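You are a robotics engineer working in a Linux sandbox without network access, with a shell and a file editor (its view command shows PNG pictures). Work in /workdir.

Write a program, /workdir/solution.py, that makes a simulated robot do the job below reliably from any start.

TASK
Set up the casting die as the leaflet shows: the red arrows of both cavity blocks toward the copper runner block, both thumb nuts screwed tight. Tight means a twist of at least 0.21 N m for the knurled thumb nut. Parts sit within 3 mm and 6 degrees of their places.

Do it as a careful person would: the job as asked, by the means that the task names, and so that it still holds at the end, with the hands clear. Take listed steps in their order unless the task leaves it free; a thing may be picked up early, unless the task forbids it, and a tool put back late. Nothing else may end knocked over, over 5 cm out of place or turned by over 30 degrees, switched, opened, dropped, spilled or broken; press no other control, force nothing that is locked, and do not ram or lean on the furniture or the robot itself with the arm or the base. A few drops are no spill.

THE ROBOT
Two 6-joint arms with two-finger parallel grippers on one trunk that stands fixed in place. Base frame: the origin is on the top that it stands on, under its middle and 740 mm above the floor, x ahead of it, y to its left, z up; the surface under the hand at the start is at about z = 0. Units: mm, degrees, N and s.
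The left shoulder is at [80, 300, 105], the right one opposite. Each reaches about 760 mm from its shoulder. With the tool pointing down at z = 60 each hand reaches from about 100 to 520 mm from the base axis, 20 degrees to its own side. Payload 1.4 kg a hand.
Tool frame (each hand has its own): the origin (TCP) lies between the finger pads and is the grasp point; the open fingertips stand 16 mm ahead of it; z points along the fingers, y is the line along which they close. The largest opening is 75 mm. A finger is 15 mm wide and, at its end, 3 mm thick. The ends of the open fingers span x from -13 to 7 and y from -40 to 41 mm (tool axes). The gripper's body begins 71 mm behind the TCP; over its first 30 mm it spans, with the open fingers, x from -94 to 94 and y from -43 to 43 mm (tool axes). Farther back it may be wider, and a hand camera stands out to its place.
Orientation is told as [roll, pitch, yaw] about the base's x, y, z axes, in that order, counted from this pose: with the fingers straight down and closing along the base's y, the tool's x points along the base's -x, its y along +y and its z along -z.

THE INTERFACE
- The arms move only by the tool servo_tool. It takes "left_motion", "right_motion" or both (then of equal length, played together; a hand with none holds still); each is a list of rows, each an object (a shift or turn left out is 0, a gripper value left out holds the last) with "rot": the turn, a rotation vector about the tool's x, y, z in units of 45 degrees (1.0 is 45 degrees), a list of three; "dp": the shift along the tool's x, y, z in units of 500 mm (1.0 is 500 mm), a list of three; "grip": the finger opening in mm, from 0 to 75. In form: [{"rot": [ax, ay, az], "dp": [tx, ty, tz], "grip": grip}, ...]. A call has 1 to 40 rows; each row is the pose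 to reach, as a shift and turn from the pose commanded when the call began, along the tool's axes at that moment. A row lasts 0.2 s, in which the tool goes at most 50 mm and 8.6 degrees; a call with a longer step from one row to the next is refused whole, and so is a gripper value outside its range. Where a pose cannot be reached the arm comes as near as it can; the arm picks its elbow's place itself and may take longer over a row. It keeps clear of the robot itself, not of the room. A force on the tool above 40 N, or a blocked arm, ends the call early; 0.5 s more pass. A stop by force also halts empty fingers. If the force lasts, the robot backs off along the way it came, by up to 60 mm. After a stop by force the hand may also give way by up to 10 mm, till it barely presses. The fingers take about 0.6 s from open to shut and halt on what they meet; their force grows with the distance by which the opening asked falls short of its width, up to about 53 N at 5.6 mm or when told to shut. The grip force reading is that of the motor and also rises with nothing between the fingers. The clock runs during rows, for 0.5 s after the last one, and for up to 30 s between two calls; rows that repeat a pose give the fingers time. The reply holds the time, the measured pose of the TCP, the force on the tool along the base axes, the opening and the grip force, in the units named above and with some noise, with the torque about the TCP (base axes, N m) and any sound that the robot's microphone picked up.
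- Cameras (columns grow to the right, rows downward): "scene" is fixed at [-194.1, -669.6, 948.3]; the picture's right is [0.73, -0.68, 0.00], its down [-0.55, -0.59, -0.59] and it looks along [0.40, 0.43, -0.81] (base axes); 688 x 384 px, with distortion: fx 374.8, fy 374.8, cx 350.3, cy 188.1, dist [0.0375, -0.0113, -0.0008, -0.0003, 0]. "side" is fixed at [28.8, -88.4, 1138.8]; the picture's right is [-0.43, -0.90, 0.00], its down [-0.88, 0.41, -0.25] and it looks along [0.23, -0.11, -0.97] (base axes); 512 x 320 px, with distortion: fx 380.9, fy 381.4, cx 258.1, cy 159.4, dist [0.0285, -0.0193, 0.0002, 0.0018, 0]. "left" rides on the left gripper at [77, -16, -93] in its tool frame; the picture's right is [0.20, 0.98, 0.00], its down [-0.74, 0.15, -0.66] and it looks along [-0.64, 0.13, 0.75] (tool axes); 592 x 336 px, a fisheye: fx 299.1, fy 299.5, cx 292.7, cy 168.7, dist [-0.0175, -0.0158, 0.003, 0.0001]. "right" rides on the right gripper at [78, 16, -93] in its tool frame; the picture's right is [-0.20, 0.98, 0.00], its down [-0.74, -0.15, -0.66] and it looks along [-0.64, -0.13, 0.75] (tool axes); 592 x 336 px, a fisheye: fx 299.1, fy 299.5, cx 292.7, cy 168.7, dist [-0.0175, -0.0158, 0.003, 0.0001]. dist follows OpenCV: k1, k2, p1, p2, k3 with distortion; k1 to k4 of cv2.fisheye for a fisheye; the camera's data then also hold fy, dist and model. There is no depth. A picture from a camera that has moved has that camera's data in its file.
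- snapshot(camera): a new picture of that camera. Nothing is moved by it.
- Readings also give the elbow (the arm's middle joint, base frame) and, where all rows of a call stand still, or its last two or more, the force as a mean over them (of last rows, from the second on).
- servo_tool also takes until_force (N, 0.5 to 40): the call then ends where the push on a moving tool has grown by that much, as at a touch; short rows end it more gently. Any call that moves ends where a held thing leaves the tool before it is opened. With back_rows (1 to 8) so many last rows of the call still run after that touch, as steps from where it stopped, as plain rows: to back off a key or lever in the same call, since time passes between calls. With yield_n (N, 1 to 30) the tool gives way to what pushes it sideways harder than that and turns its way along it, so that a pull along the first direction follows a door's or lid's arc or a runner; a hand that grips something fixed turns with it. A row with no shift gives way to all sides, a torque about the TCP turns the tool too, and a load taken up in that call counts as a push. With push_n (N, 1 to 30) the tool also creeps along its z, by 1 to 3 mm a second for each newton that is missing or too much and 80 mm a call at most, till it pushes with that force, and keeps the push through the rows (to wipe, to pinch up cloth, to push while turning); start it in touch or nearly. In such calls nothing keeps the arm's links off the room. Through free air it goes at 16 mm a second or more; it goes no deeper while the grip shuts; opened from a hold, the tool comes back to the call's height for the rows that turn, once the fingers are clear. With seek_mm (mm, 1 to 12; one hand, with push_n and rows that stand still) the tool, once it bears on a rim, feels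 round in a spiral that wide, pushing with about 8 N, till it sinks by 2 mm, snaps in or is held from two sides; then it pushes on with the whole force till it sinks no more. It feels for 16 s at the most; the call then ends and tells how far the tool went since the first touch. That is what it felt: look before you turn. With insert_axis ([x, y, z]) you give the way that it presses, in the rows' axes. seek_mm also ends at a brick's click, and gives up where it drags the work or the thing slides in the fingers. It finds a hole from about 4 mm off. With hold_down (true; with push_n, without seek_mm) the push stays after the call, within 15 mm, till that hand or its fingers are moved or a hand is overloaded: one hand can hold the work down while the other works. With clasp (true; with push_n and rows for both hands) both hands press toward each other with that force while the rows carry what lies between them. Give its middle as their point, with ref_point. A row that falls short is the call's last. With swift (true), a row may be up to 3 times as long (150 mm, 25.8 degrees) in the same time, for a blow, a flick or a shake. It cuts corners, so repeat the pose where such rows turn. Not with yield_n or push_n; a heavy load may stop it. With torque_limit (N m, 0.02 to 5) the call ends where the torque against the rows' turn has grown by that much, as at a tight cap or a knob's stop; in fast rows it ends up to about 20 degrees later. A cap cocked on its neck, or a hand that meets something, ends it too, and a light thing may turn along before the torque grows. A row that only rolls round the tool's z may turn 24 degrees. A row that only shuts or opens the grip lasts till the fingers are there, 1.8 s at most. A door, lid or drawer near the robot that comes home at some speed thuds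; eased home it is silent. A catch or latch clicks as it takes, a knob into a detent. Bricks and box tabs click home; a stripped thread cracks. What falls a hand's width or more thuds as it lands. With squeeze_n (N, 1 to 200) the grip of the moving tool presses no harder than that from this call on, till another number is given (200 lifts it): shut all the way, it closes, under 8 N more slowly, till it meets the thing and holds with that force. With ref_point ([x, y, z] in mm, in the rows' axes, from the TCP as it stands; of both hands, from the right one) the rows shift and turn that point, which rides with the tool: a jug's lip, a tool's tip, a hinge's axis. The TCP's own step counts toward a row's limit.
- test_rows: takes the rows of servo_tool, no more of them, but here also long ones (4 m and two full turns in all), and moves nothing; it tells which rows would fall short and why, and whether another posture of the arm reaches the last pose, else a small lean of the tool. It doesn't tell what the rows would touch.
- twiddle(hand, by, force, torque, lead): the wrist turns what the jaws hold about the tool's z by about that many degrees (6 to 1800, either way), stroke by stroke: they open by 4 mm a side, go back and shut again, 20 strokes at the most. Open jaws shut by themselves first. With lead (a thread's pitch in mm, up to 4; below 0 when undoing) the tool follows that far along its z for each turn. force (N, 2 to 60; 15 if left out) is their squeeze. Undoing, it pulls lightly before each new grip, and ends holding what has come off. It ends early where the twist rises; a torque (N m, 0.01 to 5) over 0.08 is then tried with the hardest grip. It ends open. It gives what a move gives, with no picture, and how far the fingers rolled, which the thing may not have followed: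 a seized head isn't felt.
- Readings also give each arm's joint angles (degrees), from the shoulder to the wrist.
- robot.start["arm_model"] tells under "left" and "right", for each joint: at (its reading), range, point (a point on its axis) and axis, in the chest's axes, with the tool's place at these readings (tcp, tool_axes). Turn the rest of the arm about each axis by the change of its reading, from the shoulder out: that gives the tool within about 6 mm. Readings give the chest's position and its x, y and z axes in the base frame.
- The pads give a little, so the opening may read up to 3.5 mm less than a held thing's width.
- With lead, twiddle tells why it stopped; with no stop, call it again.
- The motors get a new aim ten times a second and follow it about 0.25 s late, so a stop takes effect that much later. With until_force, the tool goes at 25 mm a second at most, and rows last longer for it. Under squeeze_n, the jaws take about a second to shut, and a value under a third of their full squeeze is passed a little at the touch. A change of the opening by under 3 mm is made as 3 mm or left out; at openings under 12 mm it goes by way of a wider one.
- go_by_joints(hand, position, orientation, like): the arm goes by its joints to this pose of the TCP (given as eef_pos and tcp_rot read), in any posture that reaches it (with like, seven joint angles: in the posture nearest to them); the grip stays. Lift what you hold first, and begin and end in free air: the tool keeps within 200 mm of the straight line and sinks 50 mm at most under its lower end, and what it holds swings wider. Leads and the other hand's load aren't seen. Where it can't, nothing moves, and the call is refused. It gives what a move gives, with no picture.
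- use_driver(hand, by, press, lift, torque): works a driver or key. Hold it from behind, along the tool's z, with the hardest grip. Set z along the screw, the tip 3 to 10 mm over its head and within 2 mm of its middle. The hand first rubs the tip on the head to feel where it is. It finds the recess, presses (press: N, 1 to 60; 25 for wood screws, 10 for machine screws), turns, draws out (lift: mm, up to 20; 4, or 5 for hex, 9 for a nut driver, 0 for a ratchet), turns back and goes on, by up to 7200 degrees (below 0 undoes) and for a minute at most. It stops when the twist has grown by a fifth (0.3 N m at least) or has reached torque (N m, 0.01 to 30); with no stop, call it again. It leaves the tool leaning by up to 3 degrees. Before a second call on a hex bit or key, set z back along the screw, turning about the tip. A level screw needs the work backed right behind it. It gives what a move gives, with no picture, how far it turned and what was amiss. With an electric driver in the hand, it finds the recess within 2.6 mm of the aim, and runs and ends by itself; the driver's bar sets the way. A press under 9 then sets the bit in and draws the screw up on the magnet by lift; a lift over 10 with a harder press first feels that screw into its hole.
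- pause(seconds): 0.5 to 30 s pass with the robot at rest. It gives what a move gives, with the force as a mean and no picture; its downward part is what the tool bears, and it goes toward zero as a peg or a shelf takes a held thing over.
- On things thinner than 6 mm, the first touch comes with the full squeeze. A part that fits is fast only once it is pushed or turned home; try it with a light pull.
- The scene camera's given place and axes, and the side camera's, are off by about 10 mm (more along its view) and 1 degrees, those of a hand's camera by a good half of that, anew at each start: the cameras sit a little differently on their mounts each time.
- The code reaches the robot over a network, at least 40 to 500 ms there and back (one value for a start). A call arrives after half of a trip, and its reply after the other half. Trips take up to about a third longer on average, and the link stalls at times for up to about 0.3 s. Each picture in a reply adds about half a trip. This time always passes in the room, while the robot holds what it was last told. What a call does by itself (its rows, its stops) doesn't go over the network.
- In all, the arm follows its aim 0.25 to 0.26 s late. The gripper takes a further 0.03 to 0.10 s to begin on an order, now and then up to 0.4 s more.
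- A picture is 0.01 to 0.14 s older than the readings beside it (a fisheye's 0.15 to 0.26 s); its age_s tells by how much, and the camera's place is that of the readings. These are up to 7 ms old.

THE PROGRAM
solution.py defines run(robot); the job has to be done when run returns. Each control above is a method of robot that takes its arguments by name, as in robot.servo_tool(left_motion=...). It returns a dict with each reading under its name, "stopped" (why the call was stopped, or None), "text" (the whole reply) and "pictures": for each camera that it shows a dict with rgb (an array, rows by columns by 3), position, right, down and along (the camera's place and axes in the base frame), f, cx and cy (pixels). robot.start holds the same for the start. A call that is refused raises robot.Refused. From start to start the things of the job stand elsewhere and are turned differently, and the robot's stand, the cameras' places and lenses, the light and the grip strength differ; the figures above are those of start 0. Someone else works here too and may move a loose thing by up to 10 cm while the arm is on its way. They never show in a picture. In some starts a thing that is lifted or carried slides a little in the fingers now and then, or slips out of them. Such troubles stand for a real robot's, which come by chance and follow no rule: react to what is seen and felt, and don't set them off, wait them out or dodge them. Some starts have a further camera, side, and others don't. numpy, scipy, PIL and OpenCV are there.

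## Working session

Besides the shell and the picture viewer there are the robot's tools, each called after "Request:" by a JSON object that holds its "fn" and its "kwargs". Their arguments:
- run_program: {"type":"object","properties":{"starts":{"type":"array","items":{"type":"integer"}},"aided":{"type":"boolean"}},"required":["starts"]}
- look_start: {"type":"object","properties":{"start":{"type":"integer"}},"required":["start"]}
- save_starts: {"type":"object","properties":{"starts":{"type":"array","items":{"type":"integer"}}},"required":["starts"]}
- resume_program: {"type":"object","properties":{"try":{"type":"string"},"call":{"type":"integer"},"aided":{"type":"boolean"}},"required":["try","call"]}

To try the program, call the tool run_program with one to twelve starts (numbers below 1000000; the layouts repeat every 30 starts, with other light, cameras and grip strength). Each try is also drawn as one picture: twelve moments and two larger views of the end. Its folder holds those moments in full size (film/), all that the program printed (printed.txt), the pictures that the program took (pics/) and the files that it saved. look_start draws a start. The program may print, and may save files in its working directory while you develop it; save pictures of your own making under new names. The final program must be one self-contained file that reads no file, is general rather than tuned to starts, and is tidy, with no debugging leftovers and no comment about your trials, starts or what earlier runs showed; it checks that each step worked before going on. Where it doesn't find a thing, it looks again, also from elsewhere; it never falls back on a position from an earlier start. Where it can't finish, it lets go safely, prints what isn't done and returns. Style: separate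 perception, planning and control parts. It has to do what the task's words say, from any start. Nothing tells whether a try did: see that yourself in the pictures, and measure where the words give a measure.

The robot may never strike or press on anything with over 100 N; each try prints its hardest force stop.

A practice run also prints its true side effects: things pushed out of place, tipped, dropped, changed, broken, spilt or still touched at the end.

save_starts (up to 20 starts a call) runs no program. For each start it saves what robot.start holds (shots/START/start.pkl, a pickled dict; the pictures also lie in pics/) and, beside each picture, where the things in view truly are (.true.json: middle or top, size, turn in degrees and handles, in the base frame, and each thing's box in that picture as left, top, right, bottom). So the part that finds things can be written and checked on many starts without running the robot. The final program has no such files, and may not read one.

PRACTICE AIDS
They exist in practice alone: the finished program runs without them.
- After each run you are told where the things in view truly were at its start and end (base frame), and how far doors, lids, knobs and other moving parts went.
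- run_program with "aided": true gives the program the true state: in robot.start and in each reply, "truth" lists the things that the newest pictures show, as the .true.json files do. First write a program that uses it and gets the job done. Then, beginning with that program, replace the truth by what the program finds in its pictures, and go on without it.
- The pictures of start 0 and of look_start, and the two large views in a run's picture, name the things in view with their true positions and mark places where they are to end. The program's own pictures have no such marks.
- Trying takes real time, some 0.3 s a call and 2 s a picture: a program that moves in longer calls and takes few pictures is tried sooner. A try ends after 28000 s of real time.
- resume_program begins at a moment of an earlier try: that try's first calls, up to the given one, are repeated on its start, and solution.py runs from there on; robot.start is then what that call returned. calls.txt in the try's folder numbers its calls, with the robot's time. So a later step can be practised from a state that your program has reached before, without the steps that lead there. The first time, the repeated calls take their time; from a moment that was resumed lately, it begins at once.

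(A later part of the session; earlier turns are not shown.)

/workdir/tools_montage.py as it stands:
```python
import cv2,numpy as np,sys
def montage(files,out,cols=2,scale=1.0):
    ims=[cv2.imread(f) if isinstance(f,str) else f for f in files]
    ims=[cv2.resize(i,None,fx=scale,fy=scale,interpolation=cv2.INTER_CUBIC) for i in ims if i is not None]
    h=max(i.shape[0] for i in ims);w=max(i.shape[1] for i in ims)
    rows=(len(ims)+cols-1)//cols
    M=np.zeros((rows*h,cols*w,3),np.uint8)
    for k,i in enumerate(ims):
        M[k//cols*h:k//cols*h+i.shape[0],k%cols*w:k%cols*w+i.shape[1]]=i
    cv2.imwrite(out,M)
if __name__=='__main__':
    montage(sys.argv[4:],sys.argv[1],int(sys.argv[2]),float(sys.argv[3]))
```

View /workdir/v/g.png

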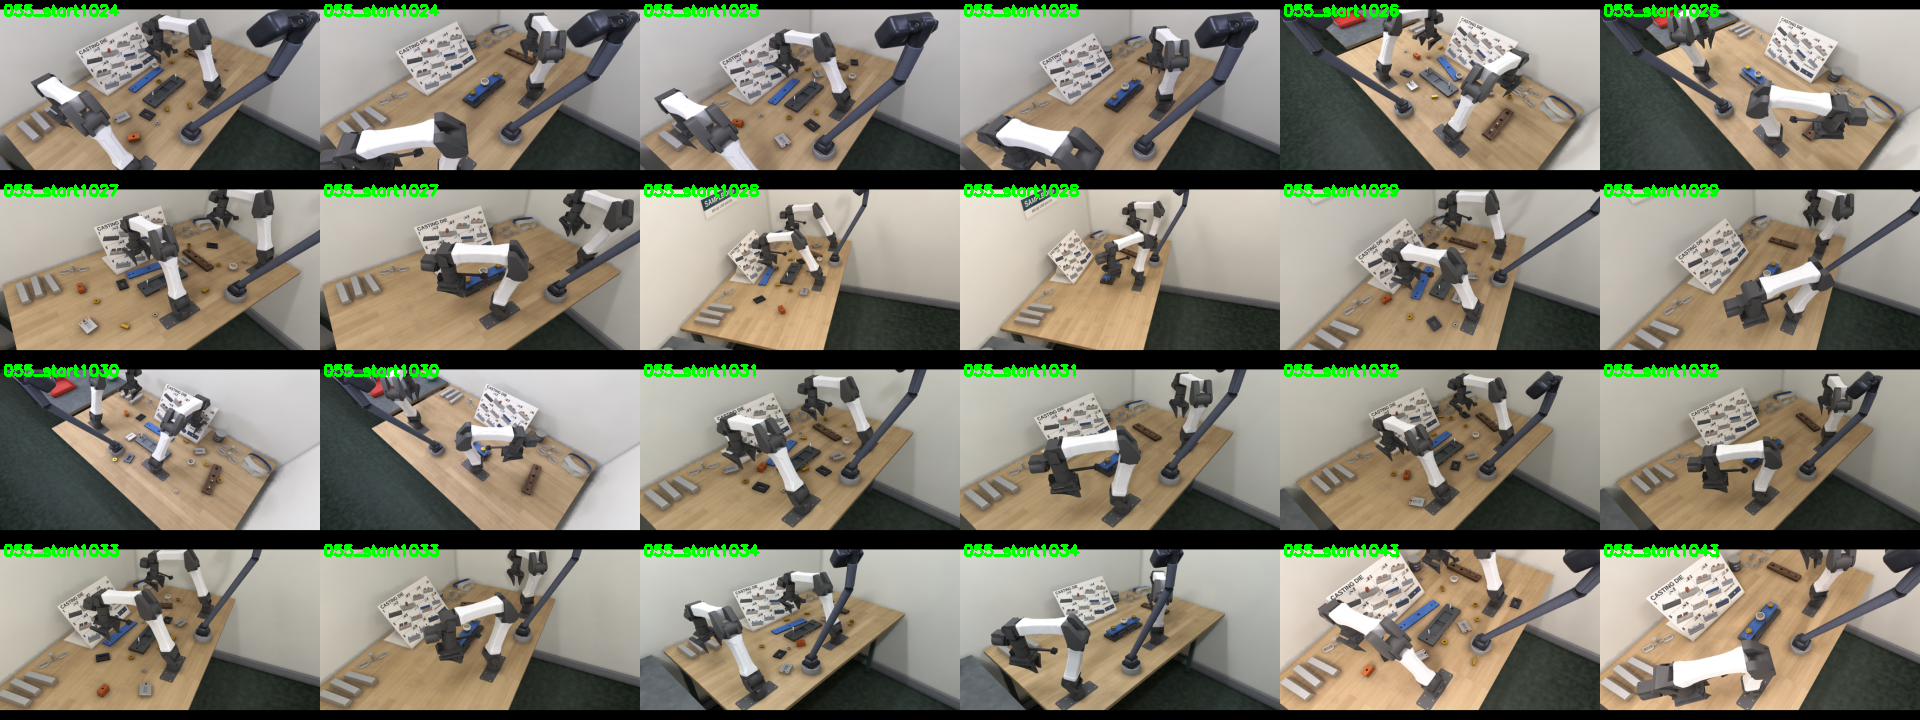

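```bash
cd /workdir; python3 - <<'E'
import cv2
from tools_montage import montage
L={1026:['2107_left','2135_right','2141_right','2152_left'],1031:['2103_left','2134_right','2140_right','2148_left'],1032:['3305_left','3345_right','3351_right','3360_left'],1033:['2619_left','2678_left','2684_left','2692_left']}
ims=[]
for s,fs in L.items():
    for f in fs:
        im=cv2.resize(cv2.imread(f'runs/055_start{s}/pics/{f}.png'),None,fx=.8,fy=.8,interpolation=cv2.INTER_AREA);cv2.putText(im,f'{s} {f}',(3,15),0,.5,(0,255,0),2);ims.append(im)
montage(ims,'v/f.png',4,1)
E
```

```text
(no output)
```

View /workdir/v/f.png

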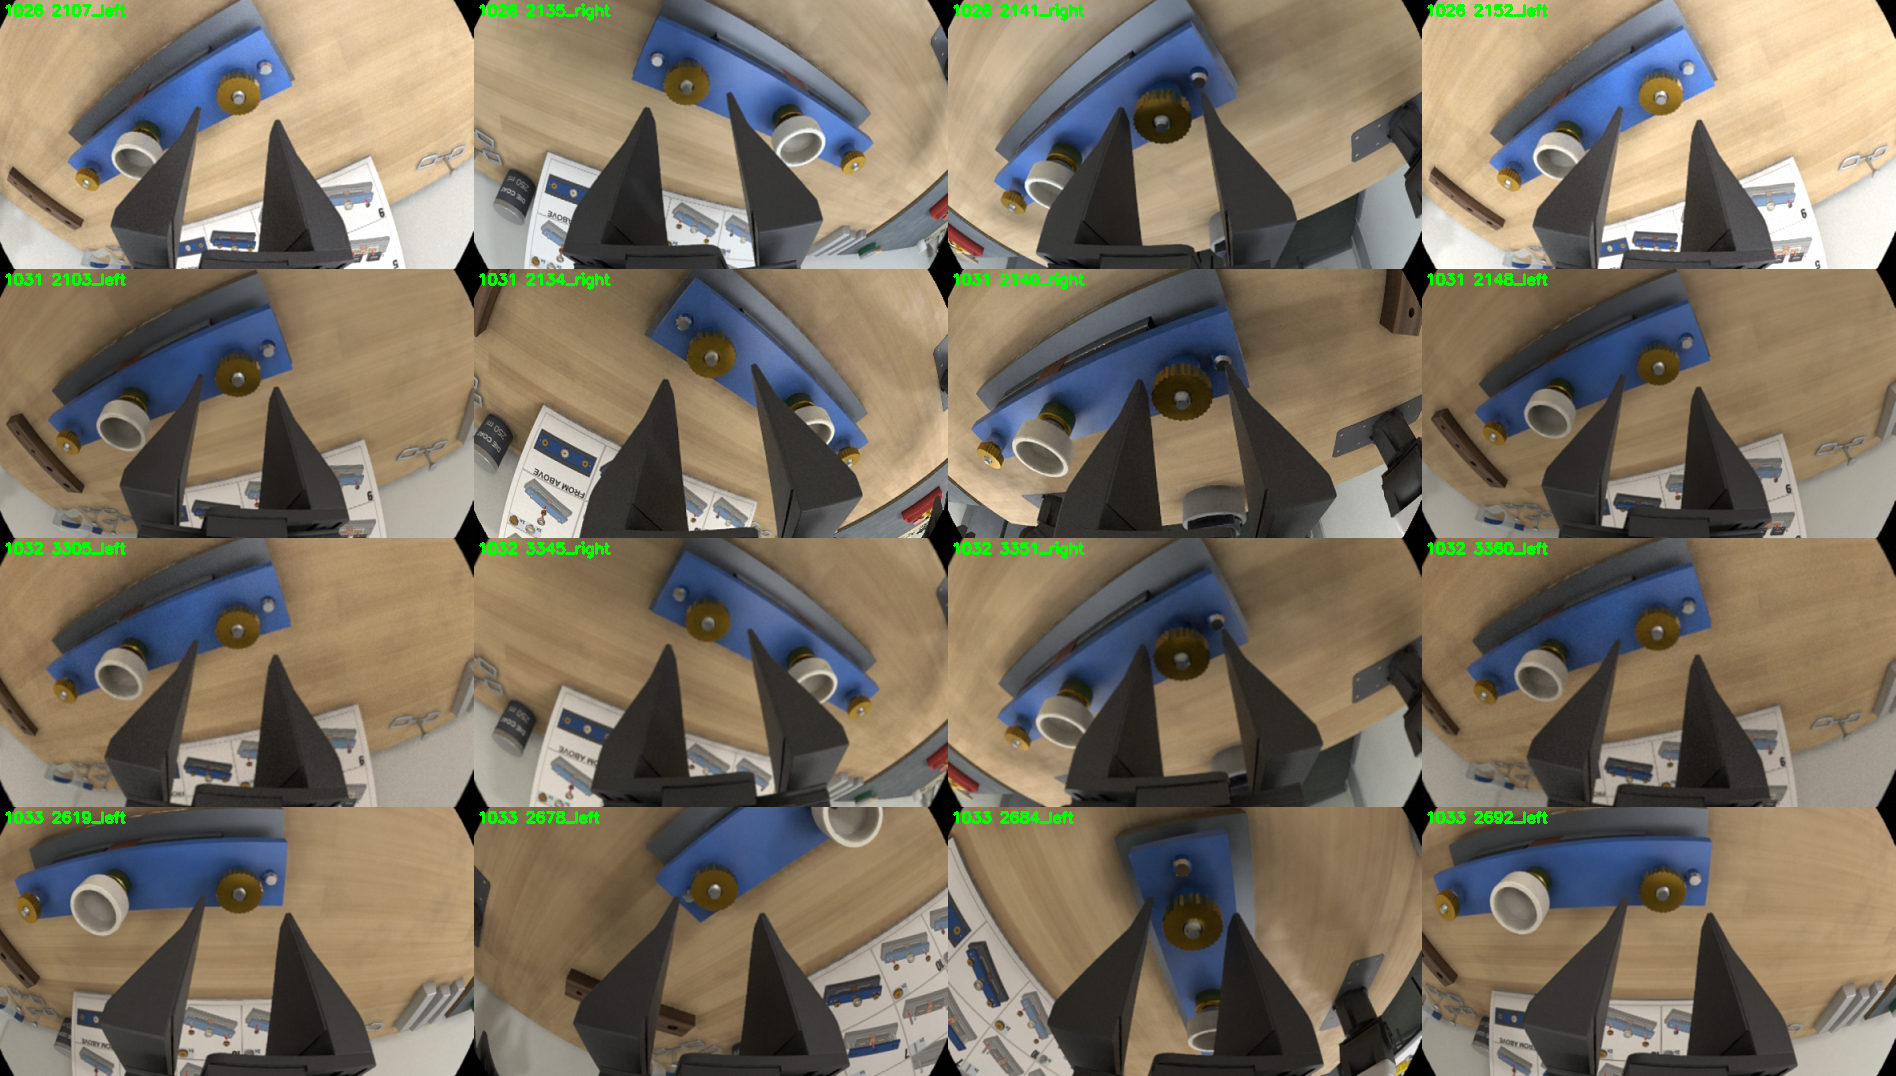

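```bash
cd /workdir; md5sum solution.py /tmp/final_055.py runs/055_start1024/solution.py; python3 -m py_compile solution.py && echo compiled; wc -l solution.py; grep -nE "open\(|pickle|truth|imwrite|imread|np\.load|np\.save" solution.py | head; ls -d runs/05[5-9]* ; for d in runs/055_*; do echo "== $d"; tail -n 3 $d/printed.txt; done
```

```text
98ecd5cce7bddeaa29e5d6216d53933c  solution.py
98ecd5cce7bddeaa29e5d6216d53933c  /tmp/final_055.py
98ecd5cce7bddeaa29e5d6216d53933c  runs/055_start1024/solution.py
compiled
3263 solution.py
runs/055_start1024
runs/055_start1025
runs/055_start1026
runs/055_start1027
runs/055_start1028
runs/055_start1029
runs/055_start1030
runs/055_start1031
runs/055_start1032
runs/055_start1033
runs/055_start1034
runs/055_start1043
== runs/055_start1024
Trouble: the cavity block slipped out of the hand
Trouble: the pouring cone slipped out of the hand
The die is set up; the nuts took 0.50 and 0.41 N m.
== runs/055_start1025
Trouble: the sprue bush isn't where it was
Trouble: the thumb nut isn't where it was
The die is set up; the nuts took 0.65 and 0.65 N m.
== runs/055_start1026
The die is set up; the nuts took 0.33 and 0.35 N m.
== runs/055_start1027
Trouble: the cover block slipped out of the hand
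The die is set up; the nuts took 0.40 and 0.49 N m.
== runs/055_start1028
Trouble: the pouring cone isn't where it was
The die is set up; the nuts took 0.49 and 0.34 N m.
== runs/055_start1029
Trouble: the slot core slipped out of the hand
The die is set up; the nuts took 0.33 and 0.52 N m.
== runs/055_start1030
Trouble: the left arm fell short of a pose
The die is set up; the nuts took 0.33 and 0.34 N m.
== runs/055_start1031
The die is set up; the nuts took 0.42 and 0.32 N m.
== runs/055_start1032
The die is set up; the nuts took 0.42 and 0.48 N m.
== runs/055_start1033
Trouble: the slot core doesn't go in
The die is set up; the nuts took 0.35 and 0.41 N m.
== runs/055_start1034
Trouble: the copper runner block slipped out of the hand
Trouble: the thumb nut slipped out of the hand
The die is set up; the nuts took 0.41 and 0.49 N m.
== runs/055_start1043
Trouble: the right arm fell short of a pose
Trouble: the right arm fell short of a pose
The die is set up; the nuts took 0.41 and 0.42 N m.
```

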